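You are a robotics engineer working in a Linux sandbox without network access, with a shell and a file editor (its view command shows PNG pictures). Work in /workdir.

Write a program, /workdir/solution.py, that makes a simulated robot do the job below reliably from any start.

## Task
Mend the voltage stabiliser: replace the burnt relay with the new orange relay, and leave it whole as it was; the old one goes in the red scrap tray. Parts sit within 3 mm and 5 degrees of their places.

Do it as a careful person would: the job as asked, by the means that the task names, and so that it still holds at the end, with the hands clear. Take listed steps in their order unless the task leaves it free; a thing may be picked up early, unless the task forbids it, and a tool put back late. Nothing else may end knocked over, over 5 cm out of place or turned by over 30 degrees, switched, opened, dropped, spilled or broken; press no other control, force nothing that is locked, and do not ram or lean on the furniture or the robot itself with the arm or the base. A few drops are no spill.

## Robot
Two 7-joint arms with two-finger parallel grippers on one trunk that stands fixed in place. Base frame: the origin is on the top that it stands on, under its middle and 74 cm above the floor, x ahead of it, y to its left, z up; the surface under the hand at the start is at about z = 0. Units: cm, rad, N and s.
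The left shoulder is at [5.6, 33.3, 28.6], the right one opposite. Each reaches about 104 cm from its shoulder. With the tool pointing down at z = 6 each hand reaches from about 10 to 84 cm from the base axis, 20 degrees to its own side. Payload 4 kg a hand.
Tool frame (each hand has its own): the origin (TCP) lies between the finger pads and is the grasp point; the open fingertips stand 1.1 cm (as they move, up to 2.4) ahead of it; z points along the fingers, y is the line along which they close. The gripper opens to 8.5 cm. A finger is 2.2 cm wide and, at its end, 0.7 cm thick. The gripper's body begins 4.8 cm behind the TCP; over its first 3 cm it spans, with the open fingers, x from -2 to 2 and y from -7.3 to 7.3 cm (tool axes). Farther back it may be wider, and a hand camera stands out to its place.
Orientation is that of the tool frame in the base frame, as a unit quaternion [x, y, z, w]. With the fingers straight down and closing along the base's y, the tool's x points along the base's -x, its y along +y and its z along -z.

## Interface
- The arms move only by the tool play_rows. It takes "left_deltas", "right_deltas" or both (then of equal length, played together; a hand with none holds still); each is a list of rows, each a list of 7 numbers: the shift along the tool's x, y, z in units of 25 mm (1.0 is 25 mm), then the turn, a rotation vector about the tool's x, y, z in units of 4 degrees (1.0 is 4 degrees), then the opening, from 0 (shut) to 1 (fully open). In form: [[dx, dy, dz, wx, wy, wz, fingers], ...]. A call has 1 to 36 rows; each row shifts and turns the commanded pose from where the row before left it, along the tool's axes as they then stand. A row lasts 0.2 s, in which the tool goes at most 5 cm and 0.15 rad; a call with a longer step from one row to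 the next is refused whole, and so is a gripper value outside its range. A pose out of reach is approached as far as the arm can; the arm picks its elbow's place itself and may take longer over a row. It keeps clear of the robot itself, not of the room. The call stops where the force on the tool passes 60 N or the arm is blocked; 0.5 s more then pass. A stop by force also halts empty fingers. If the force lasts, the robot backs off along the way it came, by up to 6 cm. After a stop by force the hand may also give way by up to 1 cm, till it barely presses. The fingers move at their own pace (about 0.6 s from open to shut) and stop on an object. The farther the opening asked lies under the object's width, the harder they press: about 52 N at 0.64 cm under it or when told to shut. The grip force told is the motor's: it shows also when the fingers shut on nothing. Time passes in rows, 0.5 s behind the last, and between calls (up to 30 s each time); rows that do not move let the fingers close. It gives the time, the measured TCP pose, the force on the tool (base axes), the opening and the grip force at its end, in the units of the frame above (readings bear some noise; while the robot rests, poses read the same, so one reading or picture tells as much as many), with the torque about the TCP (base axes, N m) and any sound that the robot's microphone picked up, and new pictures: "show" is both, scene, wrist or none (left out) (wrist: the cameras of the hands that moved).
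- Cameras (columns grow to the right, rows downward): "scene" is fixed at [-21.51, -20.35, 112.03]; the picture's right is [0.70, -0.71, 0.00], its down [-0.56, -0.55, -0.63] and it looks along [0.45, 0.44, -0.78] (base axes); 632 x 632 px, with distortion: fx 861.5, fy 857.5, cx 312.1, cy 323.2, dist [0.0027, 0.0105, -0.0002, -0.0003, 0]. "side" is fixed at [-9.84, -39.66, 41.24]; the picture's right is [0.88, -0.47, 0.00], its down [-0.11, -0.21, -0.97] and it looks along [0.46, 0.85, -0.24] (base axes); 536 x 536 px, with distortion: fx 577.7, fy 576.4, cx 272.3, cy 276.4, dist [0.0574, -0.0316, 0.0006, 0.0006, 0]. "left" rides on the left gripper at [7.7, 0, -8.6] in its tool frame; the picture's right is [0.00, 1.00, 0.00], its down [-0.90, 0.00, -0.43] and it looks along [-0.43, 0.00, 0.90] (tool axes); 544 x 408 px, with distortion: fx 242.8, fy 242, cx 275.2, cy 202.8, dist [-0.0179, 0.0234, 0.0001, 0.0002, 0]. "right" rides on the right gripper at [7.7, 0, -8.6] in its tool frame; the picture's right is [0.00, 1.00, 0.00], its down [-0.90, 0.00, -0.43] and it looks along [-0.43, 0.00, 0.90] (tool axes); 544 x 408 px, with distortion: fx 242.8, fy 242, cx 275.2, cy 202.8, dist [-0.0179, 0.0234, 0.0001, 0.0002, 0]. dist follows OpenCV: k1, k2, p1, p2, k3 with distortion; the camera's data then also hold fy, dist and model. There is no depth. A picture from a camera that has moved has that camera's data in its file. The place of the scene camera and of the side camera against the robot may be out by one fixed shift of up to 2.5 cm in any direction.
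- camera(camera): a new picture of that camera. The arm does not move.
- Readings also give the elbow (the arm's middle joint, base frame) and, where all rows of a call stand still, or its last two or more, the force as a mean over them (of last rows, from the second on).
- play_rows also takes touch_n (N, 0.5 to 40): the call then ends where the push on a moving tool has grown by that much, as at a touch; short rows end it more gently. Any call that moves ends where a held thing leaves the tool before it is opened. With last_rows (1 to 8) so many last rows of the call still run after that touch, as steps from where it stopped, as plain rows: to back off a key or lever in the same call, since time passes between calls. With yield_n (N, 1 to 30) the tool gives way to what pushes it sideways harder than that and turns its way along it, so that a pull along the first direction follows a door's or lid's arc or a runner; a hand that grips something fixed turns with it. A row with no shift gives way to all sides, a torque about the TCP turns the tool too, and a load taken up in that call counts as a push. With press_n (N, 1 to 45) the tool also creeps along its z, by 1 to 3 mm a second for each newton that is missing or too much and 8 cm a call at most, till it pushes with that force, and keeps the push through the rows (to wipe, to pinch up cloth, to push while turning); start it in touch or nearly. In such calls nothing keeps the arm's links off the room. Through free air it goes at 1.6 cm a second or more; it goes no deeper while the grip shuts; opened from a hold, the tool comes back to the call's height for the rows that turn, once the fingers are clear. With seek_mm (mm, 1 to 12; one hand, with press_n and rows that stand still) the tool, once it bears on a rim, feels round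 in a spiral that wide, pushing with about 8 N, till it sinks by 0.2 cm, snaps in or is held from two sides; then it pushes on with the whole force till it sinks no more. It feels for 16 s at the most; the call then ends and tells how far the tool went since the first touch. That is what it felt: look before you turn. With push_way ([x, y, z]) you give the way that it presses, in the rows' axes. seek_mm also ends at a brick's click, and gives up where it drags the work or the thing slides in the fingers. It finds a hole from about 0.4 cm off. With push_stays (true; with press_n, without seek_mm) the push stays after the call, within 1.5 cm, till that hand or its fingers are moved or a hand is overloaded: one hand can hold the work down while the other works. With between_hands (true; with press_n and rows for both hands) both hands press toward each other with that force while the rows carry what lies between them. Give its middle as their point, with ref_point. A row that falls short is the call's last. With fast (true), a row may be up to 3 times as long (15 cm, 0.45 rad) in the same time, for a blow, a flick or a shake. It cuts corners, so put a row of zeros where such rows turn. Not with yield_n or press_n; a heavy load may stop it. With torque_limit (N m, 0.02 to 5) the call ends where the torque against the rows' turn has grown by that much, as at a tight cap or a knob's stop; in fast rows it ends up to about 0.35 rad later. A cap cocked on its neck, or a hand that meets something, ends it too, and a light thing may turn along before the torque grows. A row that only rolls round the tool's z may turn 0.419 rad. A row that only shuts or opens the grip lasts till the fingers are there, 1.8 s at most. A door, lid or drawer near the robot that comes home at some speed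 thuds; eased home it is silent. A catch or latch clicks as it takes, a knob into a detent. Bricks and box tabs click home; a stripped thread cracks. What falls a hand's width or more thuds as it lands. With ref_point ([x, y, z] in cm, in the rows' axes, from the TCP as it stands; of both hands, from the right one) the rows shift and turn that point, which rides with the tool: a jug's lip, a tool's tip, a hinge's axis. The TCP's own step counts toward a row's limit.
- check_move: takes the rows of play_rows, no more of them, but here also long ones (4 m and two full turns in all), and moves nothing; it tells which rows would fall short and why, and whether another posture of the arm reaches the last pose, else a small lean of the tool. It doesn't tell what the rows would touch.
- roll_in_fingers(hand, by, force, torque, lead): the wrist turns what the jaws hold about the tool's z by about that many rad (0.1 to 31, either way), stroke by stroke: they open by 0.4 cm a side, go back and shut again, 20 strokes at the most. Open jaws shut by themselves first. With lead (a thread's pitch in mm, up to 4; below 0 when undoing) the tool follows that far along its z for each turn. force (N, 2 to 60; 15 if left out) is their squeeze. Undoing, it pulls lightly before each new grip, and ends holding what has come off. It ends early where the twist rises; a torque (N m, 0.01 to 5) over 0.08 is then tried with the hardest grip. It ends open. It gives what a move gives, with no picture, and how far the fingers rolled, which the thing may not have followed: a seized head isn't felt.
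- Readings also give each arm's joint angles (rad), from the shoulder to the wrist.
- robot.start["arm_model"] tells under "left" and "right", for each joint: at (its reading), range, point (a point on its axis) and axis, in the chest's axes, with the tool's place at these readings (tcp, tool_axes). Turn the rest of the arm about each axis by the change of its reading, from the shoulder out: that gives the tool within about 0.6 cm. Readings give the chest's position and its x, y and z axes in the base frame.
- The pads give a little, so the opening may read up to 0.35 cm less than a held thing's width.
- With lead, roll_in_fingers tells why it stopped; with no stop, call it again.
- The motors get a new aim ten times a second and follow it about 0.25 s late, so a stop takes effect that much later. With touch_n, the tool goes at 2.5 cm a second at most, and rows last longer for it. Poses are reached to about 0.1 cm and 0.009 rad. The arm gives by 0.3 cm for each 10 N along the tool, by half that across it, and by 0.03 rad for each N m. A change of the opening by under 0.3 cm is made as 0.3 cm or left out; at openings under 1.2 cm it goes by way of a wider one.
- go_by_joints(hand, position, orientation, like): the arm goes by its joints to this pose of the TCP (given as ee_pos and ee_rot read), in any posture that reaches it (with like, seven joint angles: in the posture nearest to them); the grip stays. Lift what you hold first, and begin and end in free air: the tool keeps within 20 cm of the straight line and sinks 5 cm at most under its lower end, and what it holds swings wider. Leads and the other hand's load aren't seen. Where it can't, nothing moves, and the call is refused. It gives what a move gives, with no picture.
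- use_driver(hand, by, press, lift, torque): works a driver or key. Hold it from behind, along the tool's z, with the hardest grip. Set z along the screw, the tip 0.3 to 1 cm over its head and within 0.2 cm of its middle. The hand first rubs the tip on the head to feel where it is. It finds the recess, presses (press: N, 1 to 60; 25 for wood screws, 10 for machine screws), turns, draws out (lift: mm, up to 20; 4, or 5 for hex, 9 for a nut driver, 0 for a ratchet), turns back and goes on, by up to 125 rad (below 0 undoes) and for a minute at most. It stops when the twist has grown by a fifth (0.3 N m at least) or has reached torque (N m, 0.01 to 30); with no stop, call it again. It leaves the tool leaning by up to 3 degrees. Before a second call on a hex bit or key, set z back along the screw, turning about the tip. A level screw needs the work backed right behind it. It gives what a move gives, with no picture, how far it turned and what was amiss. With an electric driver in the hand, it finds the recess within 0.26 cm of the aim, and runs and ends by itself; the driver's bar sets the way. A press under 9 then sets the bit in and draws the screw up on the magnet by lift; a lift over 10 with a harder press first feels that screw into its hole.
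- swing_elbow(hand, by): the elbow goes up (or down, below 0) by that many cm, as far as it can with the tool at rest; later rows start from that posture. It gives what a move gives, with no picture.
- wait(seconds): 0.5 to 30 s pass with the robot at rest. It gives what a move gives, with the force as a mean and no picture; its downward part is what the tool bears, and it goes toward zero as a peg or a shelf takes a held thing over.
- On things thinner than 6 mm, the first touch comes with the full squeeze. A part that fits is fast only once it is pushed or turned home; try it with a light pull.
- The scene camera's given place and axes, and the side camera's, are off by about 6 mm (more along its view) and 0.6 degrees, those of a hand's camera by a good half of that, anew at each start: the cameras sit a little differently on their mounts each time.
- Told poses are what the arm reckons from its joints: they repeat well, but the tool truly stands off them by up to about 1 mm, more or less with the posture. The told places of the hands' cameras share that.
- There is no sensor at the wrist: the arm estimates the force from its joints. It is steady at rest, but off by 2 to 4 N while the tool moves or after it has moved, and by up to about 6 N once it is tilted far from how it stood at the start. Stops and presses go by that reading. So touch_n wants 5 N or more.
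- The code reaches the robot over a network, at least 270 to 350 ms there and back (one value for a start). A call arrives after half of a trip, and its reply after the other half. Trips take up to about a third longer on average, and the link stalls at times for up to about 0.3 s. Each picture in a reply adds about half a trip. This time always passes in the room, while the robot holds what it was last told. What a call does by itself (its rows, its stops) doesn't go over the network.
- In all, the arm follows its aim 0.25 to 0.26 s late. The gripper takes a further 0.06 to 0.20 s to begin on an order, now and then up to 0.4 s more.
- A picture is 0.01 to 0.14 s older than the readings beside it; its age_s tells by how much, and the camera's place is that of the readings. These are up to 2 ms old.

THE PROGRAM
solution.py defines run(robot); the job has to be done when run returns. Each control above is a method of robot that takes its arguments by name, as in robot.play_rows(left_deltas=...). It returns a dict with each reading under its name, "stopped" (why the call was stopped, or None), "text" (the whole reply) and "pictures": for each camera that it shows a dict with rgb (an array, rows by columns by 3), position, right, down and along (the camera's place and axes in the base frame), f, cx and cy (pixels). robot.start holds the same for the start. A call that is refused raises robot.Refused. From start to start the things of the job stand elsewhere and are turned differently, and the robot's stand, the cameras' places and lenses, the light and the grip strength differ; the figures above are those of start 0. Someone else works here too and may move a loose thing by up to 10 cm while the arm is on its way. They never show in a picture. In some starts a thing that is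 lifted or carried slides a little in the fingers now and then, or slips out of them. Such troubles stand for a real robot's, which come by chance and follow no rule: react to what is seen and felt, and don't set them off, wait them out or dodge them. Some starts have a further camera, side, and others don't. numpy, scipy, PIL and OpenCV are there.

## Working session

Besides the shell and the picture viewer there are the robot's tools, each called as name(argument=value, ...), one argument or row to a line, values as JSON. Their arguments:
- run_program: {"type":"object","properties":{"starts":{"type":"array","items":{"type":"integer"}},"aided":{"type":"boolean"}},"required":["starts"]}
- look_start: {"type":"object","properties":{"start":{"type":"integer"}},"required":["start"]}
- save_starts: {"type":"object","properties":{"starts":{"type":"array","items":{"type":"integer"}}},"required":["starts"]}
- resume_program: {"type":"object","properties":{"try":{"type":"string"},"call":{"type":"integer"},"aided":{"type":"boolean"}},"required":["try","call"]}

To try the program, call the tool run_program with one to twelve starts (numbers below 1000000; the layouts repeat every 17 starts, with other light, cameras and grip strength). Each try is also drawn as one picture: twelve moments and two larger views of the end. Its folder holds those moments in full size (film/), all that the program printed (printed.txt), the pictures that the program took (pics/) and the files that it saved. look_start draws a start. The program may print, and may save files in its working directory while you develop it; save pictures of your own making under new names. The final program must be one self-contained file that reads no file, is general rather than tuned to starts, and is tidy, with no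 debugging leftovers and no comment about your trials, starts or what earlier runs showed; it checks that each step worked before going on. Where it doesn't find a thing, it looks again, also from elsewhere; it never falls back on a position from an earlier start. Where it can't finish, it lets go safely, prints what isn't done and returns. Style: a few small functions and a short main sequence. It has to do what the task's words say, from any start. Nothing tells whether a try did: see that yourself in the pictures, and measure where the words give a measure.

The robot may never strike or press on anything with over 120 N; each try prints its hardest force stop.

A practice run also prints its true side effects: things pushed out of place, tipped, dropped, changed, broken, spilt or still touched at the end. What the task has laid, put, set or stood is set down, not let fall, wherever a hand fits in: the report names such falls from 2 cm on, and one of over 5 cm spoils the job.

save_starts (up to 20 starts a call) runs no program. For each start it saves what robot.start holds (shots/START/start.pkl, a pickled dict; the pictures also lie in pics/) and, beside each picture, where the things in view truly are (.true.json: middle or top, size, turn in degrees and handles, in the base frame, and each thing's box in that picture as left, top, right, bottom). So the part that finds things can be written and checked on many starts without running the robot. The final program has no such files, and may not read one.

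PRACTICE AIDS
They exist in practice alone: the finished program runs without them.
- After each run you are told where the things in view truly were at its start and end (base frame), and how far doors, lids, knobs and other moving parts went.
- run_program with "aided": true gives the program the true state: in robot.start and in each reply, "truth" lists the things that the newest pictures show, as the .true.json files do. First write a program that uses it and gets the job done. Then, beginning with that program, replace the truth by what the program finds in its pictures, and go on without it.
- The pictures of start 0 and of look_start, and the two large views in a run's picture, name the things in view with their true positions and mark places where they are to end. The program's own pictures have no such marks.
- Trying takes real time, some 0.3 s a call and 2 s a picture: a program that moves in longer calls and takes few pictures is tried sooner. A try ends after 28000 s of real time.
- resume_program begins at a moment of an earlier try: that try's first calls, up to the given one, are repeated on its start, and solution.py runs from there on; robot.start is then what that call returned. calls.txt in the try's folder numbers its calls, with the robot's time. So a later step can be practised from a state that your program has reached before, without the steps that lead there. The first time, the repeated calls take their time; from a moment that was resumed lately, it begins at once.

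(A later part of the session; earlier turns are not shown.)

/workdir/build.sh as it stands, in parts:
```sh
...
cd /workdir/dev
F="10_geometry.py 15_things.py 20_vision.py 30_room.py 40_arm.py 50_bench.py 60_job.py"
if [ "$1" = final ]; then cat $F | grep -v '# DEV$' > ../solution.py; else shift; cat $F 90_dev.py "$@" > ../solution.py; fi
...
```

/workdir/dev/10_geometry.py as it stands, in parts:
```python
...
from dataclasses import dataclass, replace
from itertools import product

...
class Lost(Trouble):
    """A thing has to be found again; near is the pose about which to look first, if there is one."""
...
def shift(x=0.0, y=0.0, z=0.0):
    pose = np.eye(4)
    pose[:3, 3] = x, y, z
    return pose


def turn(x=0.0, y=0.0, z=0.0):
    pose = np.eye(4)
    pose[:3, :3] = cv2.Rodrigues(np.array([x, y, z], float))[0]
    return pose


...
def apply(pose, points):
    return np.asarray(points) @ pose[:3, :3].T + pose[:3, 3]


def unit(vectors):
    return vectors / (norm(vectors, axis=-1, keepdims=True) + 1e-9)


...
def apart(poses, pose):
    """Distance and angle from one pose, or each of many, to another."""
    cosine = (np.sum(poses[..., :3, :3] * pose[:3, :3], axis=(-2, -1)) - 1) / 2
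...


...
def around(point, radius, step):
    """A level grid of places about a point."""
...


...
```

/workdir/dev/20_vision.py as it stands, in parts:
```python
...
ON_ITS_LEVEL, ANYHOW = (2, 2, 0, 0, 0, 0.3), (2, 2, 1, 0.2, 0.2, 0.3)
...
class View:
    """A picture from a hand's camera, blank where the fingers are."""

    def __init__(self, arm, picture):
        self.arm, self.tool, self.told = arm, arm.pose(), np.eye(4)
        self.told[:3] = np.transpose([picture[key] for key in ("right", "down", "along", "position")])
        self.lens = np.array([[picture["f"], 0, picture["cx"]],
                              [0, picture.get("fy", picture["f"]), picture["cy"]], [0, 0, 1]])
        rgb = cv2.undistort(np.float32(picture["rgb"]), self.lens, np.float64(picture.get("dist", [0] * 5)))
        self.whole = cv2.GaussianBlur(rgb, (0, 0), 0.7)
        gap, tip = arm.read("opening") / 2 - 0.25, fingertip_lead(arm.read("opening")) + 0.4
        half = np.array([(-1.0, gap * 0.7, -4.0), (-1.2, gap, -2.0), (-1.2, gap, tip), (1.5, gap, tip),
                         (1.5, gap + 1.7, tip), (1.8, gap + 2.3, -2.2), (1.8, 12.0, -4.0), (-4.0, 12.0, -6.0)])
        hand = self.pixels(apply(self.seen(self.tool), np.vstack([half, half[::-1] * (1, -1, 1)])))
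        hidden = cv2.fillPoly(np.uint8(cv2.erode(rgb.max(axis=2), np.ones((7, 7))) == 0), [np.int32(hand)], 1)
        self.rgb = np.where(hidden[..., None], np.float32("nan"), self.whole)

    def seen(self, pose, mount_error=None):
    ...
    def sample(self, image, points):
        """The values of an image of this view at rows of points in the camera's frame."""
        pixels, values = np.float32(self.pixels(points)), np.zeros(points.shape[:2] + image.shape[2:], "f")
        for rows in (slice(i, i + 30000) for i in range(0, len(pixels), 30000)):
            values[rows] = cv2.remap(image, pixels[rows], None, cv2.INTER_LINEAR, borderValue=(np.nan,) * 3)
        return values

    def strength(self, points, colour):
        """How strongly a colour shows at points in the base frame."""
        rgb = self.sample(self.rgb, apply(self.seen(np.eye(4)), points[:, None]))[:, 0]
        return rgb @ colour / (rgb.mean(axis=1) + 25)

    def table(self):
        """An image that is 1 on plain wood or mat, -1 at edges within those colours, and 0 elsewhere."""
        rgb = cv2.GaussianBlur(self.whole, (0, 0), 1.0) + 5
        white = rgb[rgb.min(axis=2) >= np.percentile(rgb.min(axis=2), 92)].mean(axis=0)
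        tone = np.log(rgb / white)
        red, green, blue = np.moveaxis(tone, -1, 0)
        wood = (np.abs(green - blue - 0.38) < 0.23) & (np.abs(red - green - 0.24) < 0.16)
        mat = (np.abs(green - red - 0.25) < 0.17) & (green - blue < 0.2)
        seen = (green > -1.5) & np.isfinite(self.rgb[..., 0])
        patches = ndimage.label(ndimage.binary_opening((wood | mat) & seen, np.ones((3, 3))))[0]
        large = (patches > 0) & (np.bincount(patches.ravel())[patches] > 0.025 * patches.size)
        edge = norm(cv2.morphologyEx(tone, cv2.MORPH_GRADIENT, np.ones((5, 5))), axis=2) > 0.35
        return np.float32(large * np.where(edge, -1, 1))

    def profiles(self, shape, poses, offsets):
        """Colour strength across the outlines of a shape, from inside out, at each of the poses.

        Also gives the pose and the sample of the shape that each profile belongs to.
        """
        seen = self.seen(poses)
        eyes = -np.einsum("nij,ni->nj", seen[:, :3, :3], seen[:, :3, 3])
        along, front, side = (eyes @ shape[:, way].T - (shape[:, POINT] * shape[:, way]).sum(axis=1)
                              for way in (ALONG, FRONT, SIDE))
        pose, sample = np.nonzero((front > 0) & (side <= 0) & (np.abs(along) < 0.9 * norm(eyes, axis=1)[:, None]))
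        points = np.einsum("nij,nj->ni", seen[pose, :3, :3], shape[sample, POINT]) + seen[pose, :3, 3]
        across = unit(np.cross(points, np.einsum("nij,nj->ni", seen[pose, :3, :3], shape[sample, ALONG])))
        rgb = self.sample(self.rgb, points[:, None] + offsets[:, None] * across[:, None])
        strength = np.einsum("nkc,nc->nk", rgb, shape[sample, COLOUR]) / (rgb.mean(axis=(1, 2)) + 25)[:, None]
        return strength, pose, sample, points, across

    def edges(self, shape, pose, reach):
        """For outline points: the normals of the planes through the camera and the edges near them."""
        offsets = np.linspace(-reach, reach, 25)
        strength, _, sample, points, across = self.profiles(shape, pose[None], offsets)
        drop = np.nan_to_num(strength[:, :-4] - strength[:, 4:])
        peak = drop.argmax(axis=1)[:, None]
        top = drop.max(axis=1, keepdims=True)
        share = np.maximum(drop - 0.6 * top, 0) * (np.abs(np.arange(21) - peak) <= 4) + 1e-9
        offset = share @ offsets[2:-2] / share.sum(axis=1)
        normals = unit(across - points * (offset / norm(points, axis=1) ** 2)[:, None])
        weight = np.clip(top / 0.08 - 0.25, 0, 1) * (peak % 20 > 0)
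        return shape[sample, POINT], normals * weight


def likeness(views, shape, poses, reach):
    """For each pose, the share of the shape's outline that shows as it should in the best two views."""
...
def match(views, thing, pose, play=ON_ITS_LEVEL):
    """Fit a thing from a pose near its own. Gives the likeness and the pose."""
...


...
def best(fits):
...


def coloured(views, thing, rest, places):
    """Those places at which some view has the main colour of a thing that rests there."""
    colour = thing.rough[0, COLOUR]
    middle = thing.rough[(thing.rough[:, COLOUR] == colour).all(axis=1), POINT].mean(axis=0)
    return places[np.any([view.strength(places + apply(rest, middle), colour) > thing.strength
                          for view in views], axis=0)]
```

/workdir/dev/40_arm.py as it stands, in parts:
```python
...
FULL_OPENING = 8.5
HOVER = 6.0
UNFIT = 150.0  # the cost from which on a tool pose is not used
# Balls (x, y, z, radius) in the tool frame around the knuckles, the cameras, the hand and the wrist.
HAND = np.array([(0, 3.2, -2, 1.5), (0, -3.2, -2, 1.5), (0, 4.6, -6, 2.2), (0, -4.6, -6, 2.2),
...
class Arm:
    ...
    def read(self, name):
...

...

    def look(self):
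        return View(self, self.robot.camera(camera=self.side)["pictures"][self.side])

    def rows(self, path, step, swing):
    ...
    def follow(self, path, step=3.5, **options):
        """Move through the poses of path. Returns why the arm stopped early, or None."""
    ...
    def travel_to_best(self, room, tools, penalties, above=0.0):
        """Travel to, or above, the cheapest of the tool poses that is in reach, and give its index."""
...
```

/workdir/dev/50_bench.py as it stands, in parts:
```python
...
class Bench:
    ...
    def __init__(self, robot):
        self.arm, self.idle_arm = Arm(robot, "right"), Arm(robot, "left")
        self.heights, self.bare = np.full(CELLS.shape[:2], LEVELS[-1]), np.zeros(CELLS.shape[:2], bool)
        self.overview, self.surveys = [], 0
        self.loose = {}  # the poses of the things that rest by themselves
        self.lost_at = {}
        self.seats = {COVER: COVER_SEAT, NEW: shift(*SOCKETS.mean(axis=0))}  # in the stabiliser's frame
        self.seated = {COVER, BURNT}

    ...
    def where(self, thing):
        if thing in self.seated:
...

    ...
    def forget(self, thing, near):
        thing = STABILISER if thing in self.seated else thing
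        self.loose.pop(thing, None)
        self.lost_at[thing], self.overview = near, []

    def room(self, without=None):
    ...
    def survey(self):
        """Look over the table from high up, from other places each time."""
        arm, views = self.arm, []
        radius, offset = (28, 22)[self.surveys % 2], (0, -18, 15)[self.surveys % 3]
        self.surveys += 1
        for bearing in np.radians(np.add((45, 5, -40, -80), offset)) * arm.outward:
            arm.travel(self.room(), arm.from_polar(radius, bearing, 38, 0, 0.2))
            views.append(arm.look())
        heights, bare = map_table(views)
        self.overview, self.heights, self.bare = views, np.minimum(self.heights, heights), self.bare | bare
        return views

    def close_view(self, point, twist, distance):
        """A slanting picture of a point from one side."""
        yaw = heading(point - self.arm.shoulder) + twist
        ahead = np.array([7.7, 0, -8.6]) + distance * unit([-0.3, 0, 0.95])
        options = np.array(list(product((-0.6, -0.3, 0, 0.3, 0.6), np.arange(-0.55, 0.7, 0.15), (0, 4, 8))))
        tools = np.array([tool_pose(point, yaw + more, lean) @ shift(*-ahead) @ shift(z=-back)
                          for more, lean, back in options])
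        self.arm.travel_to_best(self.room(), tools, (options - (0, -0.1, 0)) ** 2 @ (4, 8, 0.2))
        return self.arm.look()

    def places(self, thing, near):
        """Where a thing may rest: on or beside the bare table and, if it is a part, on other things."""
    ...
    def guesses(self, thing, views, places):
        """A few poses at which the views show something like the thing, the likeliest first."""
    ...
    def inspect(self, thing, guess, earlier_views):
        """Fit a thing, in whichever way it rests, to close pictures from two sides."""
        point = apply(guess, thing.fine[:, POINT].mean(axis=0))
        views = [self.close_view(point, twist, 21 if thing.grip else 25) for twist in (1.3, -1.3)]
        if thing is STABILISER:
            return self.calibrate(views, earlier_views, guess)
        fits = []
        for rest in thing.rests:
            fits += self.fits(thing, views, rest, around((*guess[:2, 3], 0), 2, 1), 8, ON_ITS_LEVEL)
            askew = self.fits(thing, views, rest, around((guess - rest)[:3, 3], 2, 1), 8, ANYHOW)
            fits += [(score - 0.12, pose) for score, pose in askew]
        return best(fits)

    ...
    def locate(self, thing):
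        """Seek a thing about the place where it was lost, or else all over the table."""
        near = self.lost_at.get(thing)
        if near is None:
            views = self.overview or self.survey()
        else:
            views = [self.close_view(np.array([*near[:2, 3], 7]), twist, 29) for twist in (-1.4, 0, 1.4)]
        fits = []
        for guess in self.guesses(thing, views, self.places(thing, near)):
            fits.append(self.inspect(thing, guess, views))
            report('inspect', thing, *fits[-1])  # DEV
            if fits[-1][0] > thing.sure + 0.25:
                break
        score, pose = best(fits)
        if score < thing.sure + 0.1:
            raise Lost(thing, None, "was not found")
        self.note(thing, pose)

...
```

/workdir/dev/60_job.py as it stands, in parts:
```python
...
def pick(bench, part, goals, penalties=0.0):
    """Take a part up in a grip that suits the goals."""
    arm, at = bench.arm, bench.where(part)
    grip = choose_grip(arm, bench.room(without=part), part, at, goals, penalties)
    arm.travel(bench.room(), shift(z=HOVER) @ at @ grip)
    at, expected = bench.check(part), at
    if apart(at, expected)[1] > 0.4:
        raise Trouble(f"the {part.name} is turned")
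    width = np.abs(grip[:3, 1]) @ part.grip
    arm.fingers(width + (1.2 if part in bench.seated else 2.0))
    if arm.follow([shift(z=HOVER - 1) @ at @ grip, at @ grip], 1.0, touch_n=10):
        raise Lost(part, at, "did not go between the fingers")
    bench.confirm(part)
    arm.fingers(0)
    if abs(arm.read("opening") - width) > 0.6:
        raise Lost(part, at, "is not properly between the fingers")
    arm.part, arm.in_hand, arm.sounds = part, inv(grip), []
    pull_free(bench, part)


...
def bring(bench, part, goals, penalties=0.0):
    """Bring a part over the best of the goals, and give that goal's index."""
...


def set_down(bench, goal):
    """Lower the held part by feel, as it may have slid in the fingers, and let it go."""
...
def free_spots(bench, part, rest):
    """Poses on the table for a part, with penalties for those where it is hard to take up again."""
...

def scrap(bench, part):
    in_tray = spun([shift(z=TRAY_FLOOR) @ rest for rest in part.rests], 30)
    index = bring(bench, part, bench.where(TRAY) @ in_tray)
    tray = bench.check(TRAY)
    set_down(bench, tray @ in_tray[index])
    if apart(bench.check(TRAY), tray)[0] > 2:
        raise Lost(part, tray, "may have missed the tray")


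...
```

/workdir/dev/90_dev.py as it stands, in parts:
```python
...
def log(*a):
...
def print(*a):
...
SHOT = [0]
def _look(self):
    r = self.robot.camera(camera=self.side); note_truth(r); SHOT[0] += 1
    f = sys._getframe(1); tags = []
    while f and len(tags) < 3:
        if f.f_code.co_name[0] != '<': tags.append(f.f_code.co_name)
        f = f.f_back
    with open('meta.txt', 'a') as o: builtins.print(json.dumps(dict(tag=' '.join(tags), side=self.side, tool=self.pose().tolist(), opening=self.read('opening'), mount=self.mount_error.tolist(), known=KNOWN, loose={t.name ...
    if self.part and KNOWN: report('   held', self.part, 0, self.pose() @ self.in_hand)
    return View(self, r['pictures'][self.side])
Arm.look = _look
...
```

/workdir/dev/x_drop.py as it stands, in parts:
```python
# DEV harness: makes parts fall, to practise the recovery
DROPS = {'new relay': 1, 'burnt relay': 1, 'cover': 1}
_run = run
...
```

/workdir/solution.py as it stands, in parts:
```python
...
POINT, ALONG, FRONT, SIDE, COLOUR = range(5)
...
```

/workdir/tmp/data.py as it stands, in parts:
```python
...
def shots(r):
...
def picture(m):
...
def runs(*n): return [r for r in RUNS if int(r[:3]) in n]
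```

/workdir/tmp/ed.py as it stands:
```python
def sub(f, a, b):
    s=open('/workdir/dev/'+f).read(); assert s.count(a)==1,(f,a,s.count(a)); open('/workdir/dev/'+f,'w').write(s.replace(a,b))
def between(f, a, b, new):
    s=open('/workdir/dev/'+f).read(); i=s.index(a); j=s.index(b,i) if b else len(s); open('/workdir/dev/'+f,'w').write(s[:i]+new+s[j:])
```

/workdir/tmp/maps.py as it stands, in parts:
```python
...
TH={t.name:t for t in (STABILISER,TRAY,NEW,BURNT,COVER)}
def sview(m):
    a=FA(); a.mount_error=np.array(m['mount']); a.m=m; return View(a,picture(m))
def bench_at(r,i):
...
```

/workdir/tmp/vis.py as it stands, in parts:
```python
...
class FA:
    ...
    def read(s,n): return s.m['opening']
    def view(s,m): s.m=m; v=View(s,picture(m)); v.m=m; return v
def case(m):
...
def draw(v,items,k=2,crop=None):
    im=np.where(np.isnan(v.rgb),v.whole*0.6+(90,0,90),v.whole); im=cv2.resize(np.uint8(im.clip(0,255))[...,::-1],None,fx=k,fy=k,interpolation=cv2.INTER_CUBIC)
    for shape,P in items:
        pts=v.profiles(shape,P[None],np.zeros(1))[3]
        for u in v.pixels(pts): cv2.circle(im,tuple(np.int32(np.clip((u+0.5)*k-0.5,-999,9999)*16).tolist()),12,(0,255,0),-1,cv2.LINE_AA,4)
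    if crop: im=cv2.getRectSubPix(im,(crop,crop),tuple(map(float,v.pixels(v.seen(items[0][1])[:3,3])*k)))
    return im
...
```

View /workdir/tmp/m.png

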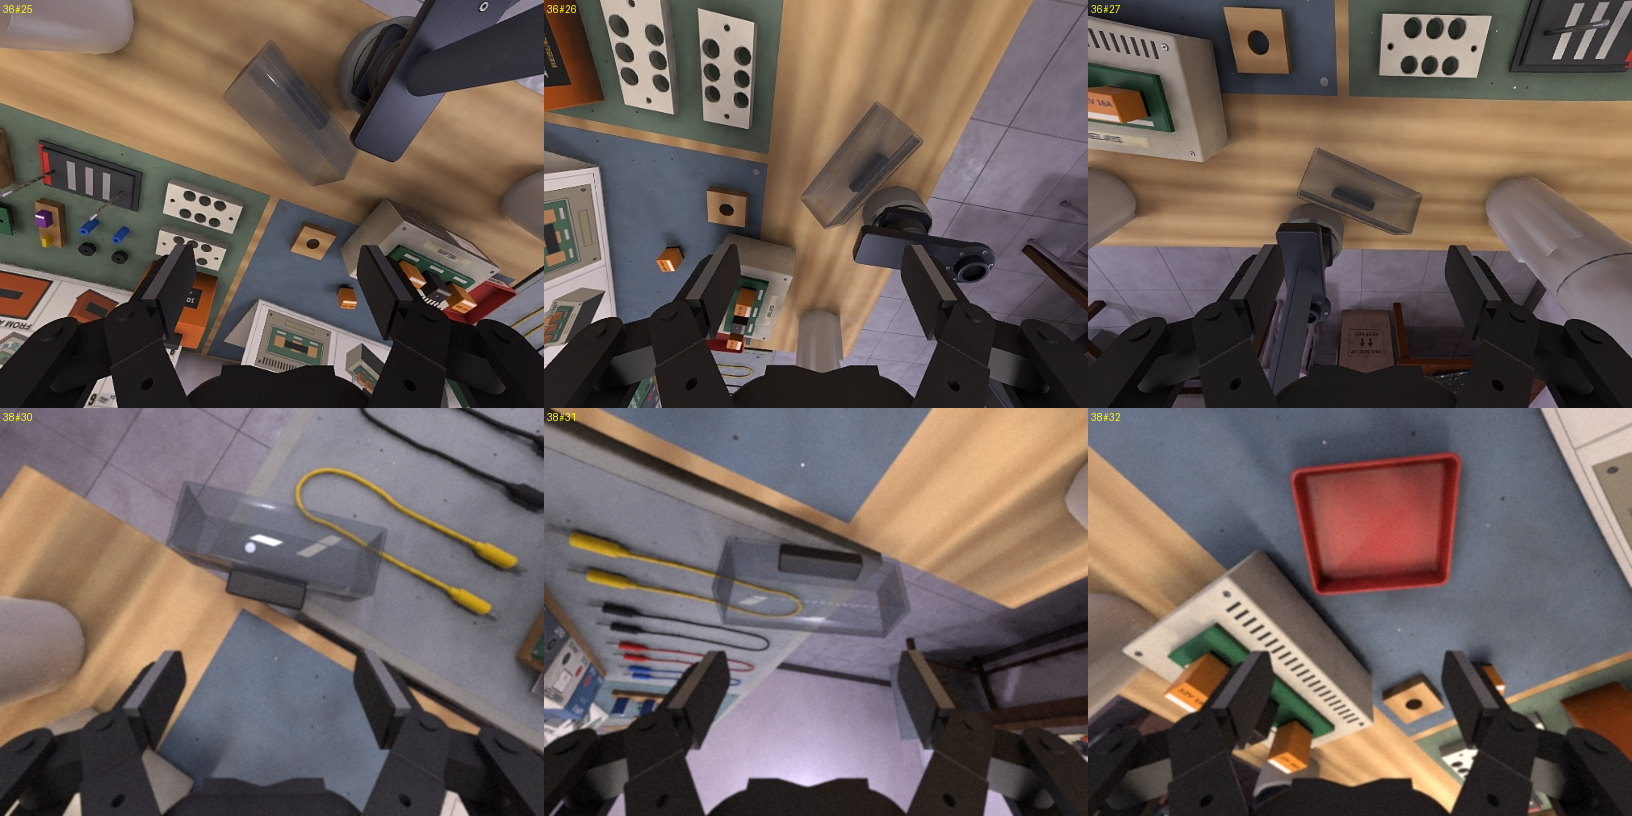

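```bash
cd /workdir; cp -r dev old/dev3; cat > dev/15_things.py <<'E'
# ---------------------------------------------------------------- the things

# Weights on red, green, blue and their spread that are higher on a thing than around it.
ORANGE, GOLD, RED = (1.0, -0.8, -0.6, 0), (0.3, 0.4, -0.9, 0), (0.5, -1.5, 0.5, 0)
GREEN, PALE, WHITE = (-1.0, 0.6, -0.2, 0), (-0.3, 0.5, 0.6, 0), (-1.0, 0.8, 0.6, 0)
DARK, BLACK, GREY = (0, -0.5, -0.6, 0), (-0.25, -0.2, -0.2, 0), (-0.15, -0.15, -0.15, -0.7)
TOP, BOTTOM, SIDES = [(0, 0, 1)], [(0, 0, -1)], [(1, 0, 0), (-1, 0, 0), (0, 1, 0), (0, -1, 0)]
SAMPLE = [("point", "d", 3), ("along", "d", 3), ("front", "d", 3), ("side", "d", 3), ("colour", "d", 4)]


def box(centre, size, colour, spacing, faces=TOP + BOTTOM + SIDES):
    """Samples along the edges that can outline the coloured faces of a box.

    A sample holds its point, the way along the edge, the normal of a coloured face, that of the face
    beside it if that is coloured too, and the colour.
    """
    samples = []
    for front, out in product(faces, TOP + BOTTOM + SIDES):
        along = np.cross(front, out)
        length = np.abs(along) @ size
        count = round(length / spacing)
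        for i in range(count):
            point = centre + np.add(front, out) * size / 2 + along * length * ((i + 0.5) / count - 0.5)
            samples.append((point, along, front, out if out in faces else (0, 0, 0), colour))
    return np.array(samples, SAMPLE)


@dataclass(eq=False)
class Thing:
    name: str
    rough: np.ndarray  # the outline that it is sought by
    fine: np.ndarray  # the outline that it is fitted by
    strength: float  # the least strength of its colour
    sure: float  # the least likeness at which it counts as seen
    grid: int  # cm between the places of a search
    degrees: int  # between the turns of a search
    rests: list  # its poses at rest on the table, the upright one first
    blocks: list  # boxes (centre, size) that enclose it
    grip: tuple = ()  # the size of the block that is gripped; a part's frame lies in its middle
    balls: tuple = ()  # balls (x, y, z, radius) that enclose it


# The stabiliser's frame lies on the table: x along the row of relays, y towards their stripes.
CASE, BOARD = ((0, 0, 3.5), (19.85, 12.35, 7.0)), ((0, 0, 7.4), (15.4, 5.4, 0.8))
SOCKETS = np.array([(x, 0, 9.5) for x in (-5, 0, 5)])
COVER_SEAT = shift(z=13.5)
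BODY, SHELL = ((0, 0, 0), (2.8, 2.4, 3.4)), ((0, 0, 0.2), (2.8, 2.4, 2.95))
PINS = [box((x, 0.5, -2.25), (0.5, 0.1, 0.7), GOLD, 0.25, SIDES[2:]) for x in (-0.7, 0.7)]
HANDLE, HOOD = ((0, 0, 0.25), (6.75, 1.3, 1.4)), ((0, 0, -3.75), (16.2, 6.2, 5.5))
WALLS, TRAY_FLOOR = ((0, 0, 1.5), (9.8, 11.8, 2.8)), 0.4

STABILISER = Thing(
    "stabiliser",
    rough=np.hstack([box(*CASE, PALE, 2.0, TOP), box(*BOARD, GREEN, 2.0, TOP + SIDES),
                     *(box(socket + SHELL[0], SHELL[1], ORANGE, 0.8, TOP + SIDES) for socket in SOCKETS)]),
    fine=np.hstack([box(*CASE, PALE, 0.6, TOP), box(*BOARD, GREEN, 0.6, TOP + SIDES),
                    *(box((0.8 * vent, -4.8, 7), (0.3, 1.4, 0), DARK, 0.58, TOP) for vent in range(-10, 11))]),
    strength=-1.0, sure=0.4, grid=2, degrees=10, rests=[shift()], blocks=[CASE, (SOCKETS[1], (12.8, 2.4, 3.4))])
TRAY = Thing(
    "scrap tray", rough=box(*WALLS, RED, 2.0), fine=box(*WALLS, RED, 0.8),
    strength=-0.2, sure=0.45, grid=2, degrees=15, rests=[shift()], blocks=[WALLS])
NEW = Thing(
    "new relay", rough=box(*SHELL, ORANGE, 1.0, TOP + SIDES),
    fine=np.hstack([box(*SHELL, ORANGE, 0.4, TOP + SIDES), box((0, 0.8, 1.7), (2.5, 0.55, 0), WHITE, 0.4, TOP),
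                    box((0, 0, -1.5), (2.8, 2.4, 0.4), BLACK, 0.4, BOTTOM + SIDES), *PINS]),
    strength=0.3, sure=0.33, grid=1, degrees=45,
    rests=[shift(z=z) @ turn(*np.radians(tilt)) for z, *tilt in
           ((2.6, 0, 0), (1.2, 90, 0), (1.2, -90, 0), (1.7, 180, 0), (1.4, 0, 90), (1.4, 0, -90))],
    blocks=[((0, 0, -0.45), (2.8, 2.4, 4.3))], grip=BODY[1], balls=((0, 0, -0.4, 2.3),))
BURNT = replace(
    NEW, name="burnt relay", strength=-0.55, rough=box(*BODY, GREY, 1.0),
    fine=np.hstack([box(*BODY, GREY, 0.25), *PINS]))
COVER = Thing(
    "cover", rough=np.hstack([box(*HANDLE, GREY, 0.8), box(*HOOD, GREY, 3.0)]),
    fine=np.hstack([box(*HANDLE, GREY, 0.4), box(*HOOD, GREY, 1.5)]),
    strength=-0.6, sure=0.55, grid=1, degrees=20, rests=[shift(z=6.5), shift(z=3.1) @ turn(x=np.pi / 2)],
    blocks=[((0, 0, -2.75), (16.2, 6.2, 7.5))], grip=(7.0, 1.4, 2.0),
    balls=tuple((x, 0, -3.5, 4.0) for x in (-5.5, 0, 5.5)))


def hidden_by_case(case, eyes, points):
    """Whether the lines of sight to points lower than the stabiliser's top pass through that top."""
    eyes, points, (length, width, height) = apply(inv(case), eyes), apply(inv(case), points), CASE[1]
    share = (eyes[..., 2:] - height) / (eyes[..., 2:] - points[..., 2:])
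    crossing = np.abs(eyes + share * (points - eyes))[..., :2]
    return (points[..., 2] < height - 0.5) & (crossing < (length / 2 + 0.4, width / 2 + 0.4)).all(axis=-1)


E
PYTHONPATH=tmp python - <<'E'
from ed import *
sub('20_vision.py','''    """A picture from a hand's camera, blank where the fingers are."""

    def __init__(self, arm, picture):
        self.arm, self.tool, self.told = arm, arm.pose(), np.eye(4)
''','''    """A picture from a hand's camera, blank where the fingers are. Known holds the poses of things."""

    def __init__(self, arm, picture, known):
        self.arm, self.known, self.told = arm, known, np.eye(4)
''')
sub('20_vision.py','self.seen(self.tool)','self.seen(arm.pose())')
sub('20_vision.py','''        self.rgb = np.where(hidden[..., None], np.float32("nan"), self.whole)
''','''        self.colours = np.dstack([self.rgb, np.ptp(self.rgb, axis=2)])
        self.colours[hidden > 0] = np.nan
''')
s=open('dev/20_vision.py').read()
s=s.replace('self.whole','self.rgb').replace('np.isfinite(self.rgb[..., 0])','np.isfinite(self.colours[..., 0])').replace('(np.nan,) * 3','(np.nan,) * 4')
open('dev/20_vision.py','w').write(s)
sub('20_vision.py','''        rgb = self.sample(self.rgb, apply(self.seen(np.eye(4)), points[:, None]))[:, 0]
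        return rgb @ colour / (rgb.mean(axis=1) + 25)
''','''        colours = self.sample(self.colours, apply(self.seen(np.eye(4)), points[:, None]))[:, 0]
        return colours @ colour / (colours[:, :3].mean(axis=1) + 25)
''')
between('20_vision.py','        along, front, side = (eyes','    def edges(','''        along, front, side = (eyes @ shape[way].T - (shape["point"] * shape[way]).sum(axis=1)
                              for way in ("along", "front", "side"))
        pose, sample = np.nonzero((front > 0) & (side <= 0) & (np.abs(along) < 0.9 * norm(eyes, axis=1)[:, None]))
        points = np.einsum("nij,nj->ni", seen[pose, :3, :3], shape["point"][sample]) + seen[pose, :3, 3]
        across = unit(np.cross(points, np.einsum("nij,nj->ni", seen[pose, :3, :3], shape["along"][sample])))
        colours = self.sample(self.colours, points[:, None] + offsets[:, None] * across[:, None])
        if STABILISER in self.known:
            colours[hidden_by_case(self.seen(self.known[STABILISER]), (0, 0, 0), points)] = np.nan
        strength = np.einsum("nkc,nc->nk", colours, shape["colour"][sample])
        return strength / (colours[..., :3].mean(axis=(1, 2)) + 25)[:, None], pose, sample, points, across

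''')
sub('20_vision.py','shape[sample, POINT], normals','shape["point"][sample], normals')
sub('20_vision.py','''    colour = thing.rough[0, COLOUR]
    middle = thing.rough[(thing.rough[:, COLOUR] == colour).all(axis=1), POINT].mean(axis=0)
''','''    colour, middle = thing.rough["colour"][0], thing.blocks[0][0] if thing is not COVER else HANDLE[0]
''')
sub('40_arm.py','''    def look(self):
        return View(self, self.robot.camera(camera=self.side)["pictures"][self.side])
''','''    def look(self, known):
        return View(self, self.robot.camera(camera=self.side)["pictures"][self.side], known)
''')
s=open('dev/50_bench.py').read().replace('arm.look()','arm.look(self.loose)').replace('thing.fine[:, POINT]','thing.fine["point"]'); open('dev/50_bench.py','w').write(s)
s=open('dev/90_dev.py').read().replace('def _look(self)','def _look(self, known)').replace("r['pictures'][self.side])","r['pictures'][self.side], known)"); open('dev/90_dev.py','w').write(s)
s=open('tmp/maps.py').read().replace("View(a,picture(m))","View(a,picture(m),{TH[n]:np.array(p) for n,p in m['loose'].items()})"); open('tmp/maps.py','w').write(s)
s=open('tmp/vis.py').read().replace("View(s,picture(m))","View(s,picture(m),{})").replace("np.where(np.isnan(v.rgb),v.whole*0.6+(90,0,90),v.whole)","np.where(np.isnan(v.colours[...,:3]),v.rgb*0.6+(90,0,90),v.rgb)"); open('tmp/vis.py','w').write(s)
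E
./build.sh dev; cat > tmp/ep.py <<'E'
# replays the near searches and inspections of recorded runs
from maps import *
import time
NAME={'burnt relay':BURNT,'clear cover':COVER,'orange relay':NEW}
def centre(t,P): return apply(P,(0,0,-2.7 if t is COVER else -0.43))
def episodes(rs,want):
    for r in rs:
        S=shots(r); i=10
        while i<len(S)-2:
            n=3 if S[i]['tag'].startswith('close_view locate') else 2 if S[i]['tag'].startswith('close_view inspect') else 1
            if n>1:
                for name in want:
                    t=NAME[name]; L=open(f'/workdir/runs/{r}/log.txt').read()
                    if f"{'guess' if n==3 else 'inspect'} #{i+n-1} {t.name}" in L: yield r,S,i,n,t,S[i+n-1]['known'][name]
            i+=n
def setup(r,S,i,t):
    b,_=bench_at(r,i); b.seated={BURNT} if abs(S[i]['known']['burnt relay']['centre'][2]-9.1)<0.1 and t is not BURNT else set(); return b
def aim(m,d): return apply(m['tool'],np.array([7.7,0,-8.6])+d*unit([-0.3,0,0.95]))
def desc(t,sc,P,k): return f"{sc:.2f} d{norm(centre(t,P)-k['centre']):.1f} t{np.degrees(np.arccos(np.clip(P[2,2],-1,1))):.0f}" if P is not None else '-'
if __name__=='__main__':
  seen={}
  for r,S,i,n,t,k in episodes(runs(*map(int,sys.argv[2:])),[x for x in NAME if sys.argv[1] in x]):
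    V=[sview(S[j]) for j in range(i,i+n)]; t0=time.time(); out=[]
    near=np.mean([aim(S[j],29 if n==3 else 21) for j in range(i,i+n)],axis=0); d=norm((near-k['centre'])[:2])
    key=(r,n,*np.round(near[:2]/4),*np.round(k['centre']))
    if key in seen: continue
    seen[key]=1; b=setup(r,S,i,t)
    if n==3:
        s.report=lambda tag,t,sc,P: out.append(desc(t,sc,P,k)); b.guesses(t,V,b.places(t,shift(*near)))
    else:
        it=iter(V); b.close_view=lambda *a: next(it)
        import re; L=open(f'/workdir/runs/{r}/log.txt').read(); g=re.search(rf'inspect #{i+1} \D+\S+ \[(.*?)\]',L)
        if not g: continue
        g=np.array(g[1].split(),float); d=norm(g-k['centre']); out.append(desc(t,*b.inspect(t,shift(*g),V),k))
    print(r[4:],i,'SEARCH' if n==3 else 'insp',f"away {d:.0f} tilt {k['tilt']} z {k['centre'][2]} {time.time()-t0:.0f}s |",' | '.join(out),flush=True)
E
cd tmp; (python ep.py burnt 27 > e1.txt &  python ep.py cover 27 22 > e2.txt; wait); grep -v "insp away \([4-9]\|[0-9][0-9]\) " e1.txt; grep "insp away \([4-9]\|[0-9][0-9]\) " e1.txt | cut -d'|' -f2 | sort -r | head -8 | tr '\n' ' '; echo;  grep -v "insp away \([7-9]\|[0-9][0-9]\) " e2.txt;  grep "insp away \([7-9]\|[0-9][0-9]\) " e2.txt | cut -d'|' -f2 | sort -r | head -8 | tr '\n' ' '
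```

```text
1070 solution.py
start23 36 SEARCH away 2 tilt 90 z 1.2 6s | 0.82 d0.2 t91 | 0.49 d4.8 t83 | 0.43 d6.3 t7
start23 41 insp away 2 tilt 90 z 1.2 7s | 0.58 d0.0 t90
start23 46 SEARCH away 2 tilt 90 z 1.2 6s | 0.79 d0.2 t93 | 0.44 d5.0 t3 | 0.29 d8.5 t3 | 0.21 d8.0 t97
start23 58 SEARCH away 0 tilt 90 z 1.2 6s | 0.80 d0.3 t94 | 0.40 d3.7 t14 | 0.36 d12.6 t3 | 0.35 d15.1 t3
start23 109 SEARCH away 14 tilt 90 z 1.2 4s | 0.68 d0.3 t84 | 0.52 d3.6 t6
start34 33 SEARCH away 1 tilt 0 z 2.6 3s | 0.80 d0.1 t1
start34 43 SEARCH away 12 tilt 0 z 2.6 6s | 0.85 d0.1 t1
start34 63 SEARCH away 30 tilt 0 z 2.6 4s | 0.51 d31.1 t1 | 0.46 d45.5 t10 | 0.40 d24.5 t9 | 0.34 d45.8 t16
start34 73 SEARCH away 24 tilt 0 z 2.6 5s | 0.55 d10.4 t14 | 0.45 d30.7 t91 | 0.33 d14.9 t78 | 0.27 d23.1 t4
start38 57 SEARCH away 3 tilt 90 z 1.6 5s | 0.71 d0.2 t87
start38 70 insp away 1 tilt 90 z 1.6 5s | 0.70 d0.2 t90
start38 75 SEARCH away 26 tilt 90 z 1.6 3s | 0.51 d26.1 t12 | 0.42 d25.6 t87 | 0.32 d30.0 t84 | 0.31 d11.9 t84
 0.49 d14.6 t90  0.44 d6.9 t90  0.42 d26.2 t0  0.42 d25.9 t0  0.37 d25.4 t180  0.33 d6.1 t90  0.33 d30.5 t90  0.33 d30.1 t90 
start25 18 SEARCH away 1 tilt 0 z 10.9 20s | 0.81 d0.2 t0 | 0.45 d13.6 t92 | 0.37 d14.8 t15 | 0.36 d20.4 t102
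start34 156 SEARCH away 0 tilt 0 z 3.8 18s | 0.84 d0.2 t2 | 0.49 d13.1 t100 | 0.44 d14.8 t7 | 0.40 d12.2 t103
start34 159 insp away 3 tilt 0 z 3.8 3s | 0.83 d0.1 t0
start36 25 SEARCH away 6 tilt 138 z 3.2 10s | 0.50 d1.3 t7 | 0.44 d4.8 t87 | 0.44 d5.2 t82 | 0.39 d2.6 t87
start36 28 insp away 4 tilt 138 z 3.2 3s | 0.32 d4.8 t90
start36 30 insp away 0 tilt 138 z 3.2 3s | 0.27 d1.5 t0
start38 25 SEARCH away 17 tilt 90 z 3.1 13s | 0.50 d0.3 t85 | 0.42 d23.9 t102 | 0.37 d26.8 t106 | 0.37 d31.3 t16
start38 30 insp away 3 tilt 90 z 3.1 3s | 0.55 d0.1 t90
start38 122 SEARCH away 34 tilt 90 z 3.1 11s | 0.43 d28.7 t89 | 0.39 d33.1 t83 | 0.38 d26.7 t87 | 0.36 d30.0 t14
start38 142 SEARCH away 34 tilt 90 z 3.1 9s | 0.43 d28.0 t89 | 0.41 d26.9 t17 | 0.37 d29.2 t13 | 0.37 d29.2 t90
 0.57 d33.8 t0  0.50 d36.0 t90  0.49 d34.6 t8  0.44 d9.9 t0  0.40 d36.2 t8  0.38 d46.9 t90  0.33 d28.9 t90  0.32 d53.2 t0 
```

```bash
cd /workdir/tmp; cat > t.py <<'E'
from ep import *
from vis import true
import re
C=[]
for r,S,i,n,t,k in episodes(runs(27,22),['clear cover']):
    V=[sview(S[j]) for j in range(i,i+n)]
    near=np.mean([aim(S[j],29 if n==3 else 21) for j in range(i,i+n)],axis=0); d=norm((near-k['centre'])[:2])
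    if k['tilt']<100 and d<(18 if n==3 else 6):
        T=best(match(V,COVER,shift(*k['centre'])@turn(z=np.radians(k['yaw'])+a)@turn(x=np.radians(k['tilt']))@shift(z=2.7),ANYHOW) for a in (0,np.pi))[1]; C.append((1,V,T))
    elif n==2 and len(C)<45:
        b=setup(r,S,i,t); it=iter(V); b.close_view=lambda *a: next(it)
        g=re.search(rf'inspect #{i+1} \D+(\S+) \[(.*?)\]',open(f'/workdir/runs/{r}/log.txt').read())
        if g and float(g[1])>0.38:
            sc,P=b.inspect(t,shift(*np.array(g[2].split(),float)),V)
            if sc>0.35: C.append((0,V,P))
for hc,oc,sp in product((GREY,(-.3,-.3,-.3,-.4)),(GREY,DARK,(-.3,-.3,-.3,-.7),(-.5,-.5,-.5,-.7)),(1.5,0.8)):
    sh=np.hstack([box(*HANDLE,hc,0.4),box(*HOOD,oc,sp)]); L=np.array([(f,likeness(V,sh,T[None],0.2)[0]) for f,V,T in C])
    print(hc,oc,sp,L[L[:,0]==1,1],np.sort(L[L[:,0]==0,1])[-4:])
E
python t.py
```

```text
(-0.15, -0.15, -0.15, -0.7) (-0.15, -0.15, -0.15, -0.7) 1.5 [0.81 0.84 0.85 0.5  0.53 0.54] [0.57 0.57 0.59 0.61]
(-0.15, -0.15, -0.15, -0.7) (-0.15, -0.15, -0.15, -0.7) 0.8 [0.81 0.79 0.8  0.44 0.51 0.52] [0.46 0.46 0.49 0.52]
(-0.15, -0.15, -0.15, -0.7) (0, -0.5, -0.6, 0) 1.5 [0.8  0.89 0.88 0.53 0.61 0.61] [0.59 0.62 0.62 0.65]
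(-0.15, -0.15, -0.15, -0.7) (0, -0.5, -0.6, 0) 0.8 [0.79 0.85 0.85 0.48 0.58 0.59] [0.49 0.51 0.55 0.58]
(-0.15, -0.15, -0.15, -0.7) (-0.3, -0.3, -0.3, -0.7) 1.5 [0.85 0.89 0.89 0.55 0.6  0.61] [0.59 0.6  0.62 0.64]
(-0.15, -0.15, -0.15, -0.7) (-0.3, -0.3, -0.3, -0.7) 0.8 [0.86 0.86 0.85 0.51 0.6  0.6 ] [0.49 0.49 0.54 0.57]
(-0.15, -0.15, -0.15, -0.7) (-0.5, -0.5, -0.5, -0.7) 1.5 [0.86 0.92 0.91 0.58 0.64 0.65] [0.6  0.62 0.65 0.66]
(-0.15, -0.15, -0.15, -0.7) (-0.5, -0.5, -0.5, -0.7) 0.8 [0.87 0.89 0.88 0.56 0.65 0.65] [0.52 0.52 0.57 0.6 ]
(-0.3, -0.3, -0.3, -0.4) (-0.15, -0.15, -0.15, -0.7) 1.5 [0.88 0.86 0.86 0.54 0.55 0.57] [0.58 0.58 0.6  0.62]
(-0.3, -0.3, -0.3, -0.4) (-0.15, -0.15, -0.15, -0.7) 0.8 [0.87 0.81 0.81 0.47 0.53 0.54] [0.46 0.47 0.5  0.53]
(-0.3, -0.3, -0.3, -0.4) (0, -0.5, -0.6, 0) 1.5 [0.87 0.9  0.89 0.57 0.63 0.64] [0.6  0.63 0.63 0.66]
(-0.3, -0.3, -0.3, -0.4) (0, -0.5, -0.6, 0) 0.8 [0.84 0.86 0.85 0.51 0.6  0.61] [0.5  0.52 0.56 0.58]
(-0.3, -0.3, -0.3, -0.4) (-0.3, -0.3, -0.3, -0.7) 1.5 [0.92 0.9  0.89 0.59 0.62 0.63] [0.6  0.61 0.63 0.65]
(-0.3, -0.3, -0.3, -0.4) (-0.3, -0.3, -0.3, -0.7) 0.8 [0.91 0.87 0.86 0.54 0.61 0.62] [0.5  0.5  0.54 0.58]
(-0.3, -0.3, -0.3, -0.4) (-0.5, -0.5, -0.5, -0.7) 1.5 [0.93 0.93 0.91 0.62 0.66 0.68] [0.61 0.64 0.65 0.67]
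(-0.3, -0.3, -0.3, -0.4) (-0.5, -0.5, -0.5, -0.7) 0.8 [0.92 0.91 0.88 0.59 0.66 0.67] [0.52 0.53 0.58 0.61]
```

```bash
cd /workdir; PYTHONPATH=tmp python - <<'E'
from ed import *
sub('15_things.py','''DARK, BLACK, GREY = (0, -0.5, -0.6, 0), (-0.25, -0.2, -0.2, 0), (-0.15, -0.15, -0.15, -0.7)
''','''DARK, BLACK = (0, -0.5, -0.6, 0), (-0.25, -0.2, -0.2, 0)
GREY, SMOKY = (-0.15, -0.15, -0.15, -0.7), (-0.4, -0.4, -0.4, -0.6)
''')
between('15_things.py','BURNT = replace(','    blocks=[((0, 0, -2.75)','''BURNT = replace(
    NEW, name="burnt relay", rough=box(*BODY, GREY, 1.0), fine=np.hstack([box(*BODY, GREY, 0.25), *PINS]),
    strength=-0.55, sure=0.4)
COVER = Thing(
    "cover", rough=np.hstack([box(*HANDLE, SMOKY, 0.8), box(*HOOD, SMOKY, 2.5)]),
    fine=np.hstack([box(*HANDLE, SMOKY, 0.4), box(*HOOD, SMOKY, 0.8)]),
    strength=-1.02, sure=0.5, grid=1, degrees=20, rests=[shift(z=6.5), shift(z=3.1) @ turn(x=np.pi / 2)],
''')
sub('15_things.py','rests=[shift()], blocks=[WALLS])','''rests=[shift()],
    blocks=[((0, 0, 0.2), (9.8, 11.8, 0.4)), *(((x, 0, 1.5), (0.2, 11.8, 3)) for x in (-4.8, 4.8)),
            *(((0, y, 1.5), (9.8, 0.2, 3)) for y in (-5.8, 5.8))])''')
sub('15_things.py','boxes (centre, size) that enclose it','boxes (centre, size) that enclose it, the widest one first')
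sub('50_bench.py','''        self.arm.travel_to_best(self.room(), tools, (options - (0, -0.1, 0)) ** 2 @ (4, 8, 0.2))
''','''        penalties = (options - (0, -0.1, 0)) ** 2 @ (4, 8, 0.2)
        if STABILISER in self.loose:
            eyes, corners = tools[:, None, :3] @ (*CAMERA, 1), around(point, 1.5, 3)
            penalties += 2 * hidden_by_case(self.loose[STABILISER], eyes, corners).sum(axis=1)
        self.arm.travel_to_best(self.room(), tools, penalties)
''')
sub('50_bench.py','np.array([7.7, 0, -8.6]) + distance','CAMERA + distance')
sub('40_arm.py','HOVER = 6.0\n','HOVER = 6.0\nCAMERA = (7.7, 0.0, -8.6)\n')
sub('50_bench.py','''        self.lost_at[thing], self.overview = near, []
''','''        self.overview = []
        if near is not None:
            self.searches[thing] = cycle([near, near, None])
''')
sub('50_bench.py','        self.lost_at = {}\n','        self.searches = {}  # for each lost thing, where to look next\n')
sub('50_bench.py','near = self.lost_at.get(thing)','near = next(self.searches[thing]) if thing in self.searches else None')
sub('10_geometry.py','import product','import cycle, product')
sub('60_job.py','''    if arm.follow([shift(z=HOVER - 1) @ at @ grip, at @ grip], 1.0, touch_n=10):
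''','''    arm.follow([shift(z=HOVER - 1) @ at @ grip, at @ grip], 1.0, touch_n=10)
    if apart(arm.pose(), at @ grip)[0] > 0.5:
''')
sub('60_job.py','''def scrap(bench, part):
''','''def scrap(bench, part):
    if bench.arm.part is not part and apart(bench.where(part), bench.where(TRAY))[0] < 5.8:
        if sum(apart(pose, bench.where(part))[0] < 5 for pose in bench.arm.mishaps) > 1:
            return print(f"The {part.name} has fallen into the tray and cannot be taken up again.")
''')
E
cat > dev/x_side.py <<'E'


# DEV harness: lays the cover on its side first
_put_aside, ONCE = put_aside, [1]
def put_aside(bench, part):
    if part is COVER and ONCE:
        ONCE.pop(); goals, penalties = free_spots(bench, part, part.rests[1])
        penalties = penalties + np.random.default_rng(1).random(len(goals)) * 10
        set_down(bench, goals[bring(bench, part, goals, penalties)])
        raise Lost(part, bench.arm.pose(), 'was laid on its side')
    _put_aside(bench, part)
E
sed -i "s/'cover': 1}/'cover': 0}/" dev/x_drop.py; ./build.sh dev x_side.py x_drop.py
```

```text
1122 solution.py
```

run_program(
  starts=[38,23],
  aided=true,
)

```text
start 38: the program ran to its end; ended at 177 s after 58 calls; force stops 0; side effects: none; picture: runs/028_start38/film.png
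truly, at the start (base frame, cm): voltage stabiliser middle [19.0, 20.6, 3.9], turned -94.0 degrees; orange relay middle [19.3, 25.6, 9.1], turned 86.0 degrees; orange relay middle [18.6, 15.7, 9.1], turned 86.0 degrees; orange relay middle [30.9, 13.6, 1.2], turned -143.0 degrees; clear cover middle [19.0, 20.6, 10.8], turned -94.0 degrees; burnt relay middle [19.0, 20.6, 9.1], turned 86.0 degrees; red scrap tray top [35.5, 25.5, 0.4], turned 59.0 degrees; orange pack cover middle [46.3, -15.5, 6.6], turned -90.0 degrees; relay block middle [26.8, 4.0, 0.8], turned -90.0 degrees; cell holder middle [36.3, -15.5, 0.9], turned -90.0 degrees; cell holder middle [26.8, -15.5, 0.9], turned -90.0 degrees; yellow banana plug middle [40.7, 58.2, 0.6], turned 90.0 degrees; leaflet middle [59.4, 23.1, 13.3], turned -80.0 degrees; yellow banana plug middle [40.7, 63.4, 0.6], turned 90.0 degrees; red scrap tray middle [35.5, 25.5, 1.5], turned -121.0 degrees; yellow banana lead middle [28.5, 60.8, 0.3]
truly, at the end (base frame, cm): voltage stabiliser middle [19.0, 20.6, 3.9], turned -94.0 degrees; orange relay middle [19.3, 25.6, 9.1], turned 86.0 degrees; orange relay middle [18.6, 15.7, 9.1], turned 86.0 degrees; orange relay middle [30.9, 13.6, 1.2], turned -143.0 degrees; clear cover middle [19.0, 20.6, 10.8], turned -94.0 degrees; burnt relay middle [19.0, 20.6, 9.1], turned 86.0 degrees; red scrap tray top [35.5, 25.5, 0.4], turned 59.0 degrees; relay block middle [26.8, 4.0, 0.8], turned -90.0 degrees; red scrap tray middle [35.5, 25.5, 1.5], turned -121.0 degrees; teal cell middle [31.6, -45.8, 3.8], turned -60.0 degrees; teal cell middle [27.0, -45.8, 3.8], turned 160.0 degrees; teal cell middle [31.6, -50.0, 3.8], turned 80.0 degrees; teal cell middle [27.0, -50.0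, 3.8], turned 90.0 degrees; leaflet middle [59.4, 23.1, 13.3], turned -80.0 degrees; teal cell middle [31.6, -54.2, 3.8], turned 10.0 degrees; blue spacer middle [37.3, -32.5, 1.5], turned 90.0 degrees
Trouble: the left hand finds no way to move the new relay.
Trouble: the left hand finds no way to move the new relay.
Trouble: the left hand finds no way to move the new relay.
Trouble: the left hand finds no way to move the new relay.
Trouble: the left hand finds no way to move the new relay.
Trouble: the left hand finds no way to move the new relay.
Trouble: the left hand finds no way to move the new relay.
Trouble: the left hand finds no way to move the new relay.
Trouble: the left hand finds no way to move the new relay.
Trouble: the left hand finds no way to move the new relay.
Not done: stand the new relay on its pins; take the cover off; find the burnt relay; put the burnt relay in the scrap tray; plug the new relay in; put the cover back.

start 23: the program ran to its end; ended at 588 s after 247 calls; force stops 0; side effects: none; picture: runs/028_start23/film.png
truly, at the start (base frame, cm): voltage stabiliser middle [20.0, 14.3, 3.9], turned -92.0 degrees; orange relay middle [20.1, 19.3, 9.1], turned 88.0 degrees; orange relay middle [19.8, 9.4, 9.1], turned 88.0 degrees; orange relay middle [33.2, 1.0, 1.2], turned -55.0 degrees; clear cover middle [20.0, 14.3, 10.8], turned -92.0 degrees; burnt relay middle [20.0, 14.3, 9.1], turned 88.0 degrees; red scrap tray top [23.3, 35.0, 0.4], turned 90.0 degrees; leaflet middle [49.4, 11.2, 13.3], turned -96.0 degrees; relay block middle [21.8, -1.0, 0.8], turned -90.0 degrees; orange pack cover middle [41.3, -20.5, 6.6], turned -90.0 degrees; yellow banana plug middle [35.7, 53.2, 0.6], turned 90.0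 degrees; red scrap tray middle [23.3, 35.0, 1.5], turned -90.0 degrees; yellow banana lead middle [23.5, 55.8, 0.3]; yellow banana plug middle [35.7, 58.4, 0.6], turned 90.0 degrees
truly, at the end (base frame, cm): voltage stabiliser middle [20.0, 14.3, 3.9], turned -92.0 degrees; orange relay middle [20.1, 19.3, 9.1], turned 88.0 degrees; orange relay middle [19.8, 9.4, 9.1], turned 88.0 degrees; orange relay middle [20.0, 14.3, 9.1], turned 88.0 degrees; clear cover middle [20.0, 14.3, 10.8], turned -92.0 degrees; burnt relay middle [24.5, 34.3, 1.6], turned -3.0 degrees; red scrap tray top [23.3, 35.5, 0.4], turned 91.0 degrees; relay block middle [21.1, -0.9, 0.8], turned -95.0 degrees; red scrap tray middle [23.3, 35.5, 1.5], turned -89.0 degrees; leaflet middle [49.4, 11.2, 13.3], turned -96.0 degrees; teal cell middle [26.6, -50.8, 3.8], turned -60.0 degrees; blue spacer middle [32.3, -37.5, 1.5], turned 90.0 degrees; teal cell middle [22.0, -50.8, 3.8], turned 160.0 degrees; teal cell middle [26.6, -55.0, 3.8], turned 80.0 degrees; fuse block middle [34.8, -43.7, 0.7], turned -90.0 degrees; black thumb nut middle [38.3, -38.0, 0.8], turned 90.0 degrees
Trouble: the new relay has left the fingers.
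Trouble: the left hand finds no way to move the cover.
Trouble: the burnt relay has left the fingers.
Trouble: the burnt relay did not go between the fingers.
Trouble: the burnt relay did not go between the fingers.
The burnt relay has fallen into the tray and cannot be taken up again.
The stabiliser is mended.
```

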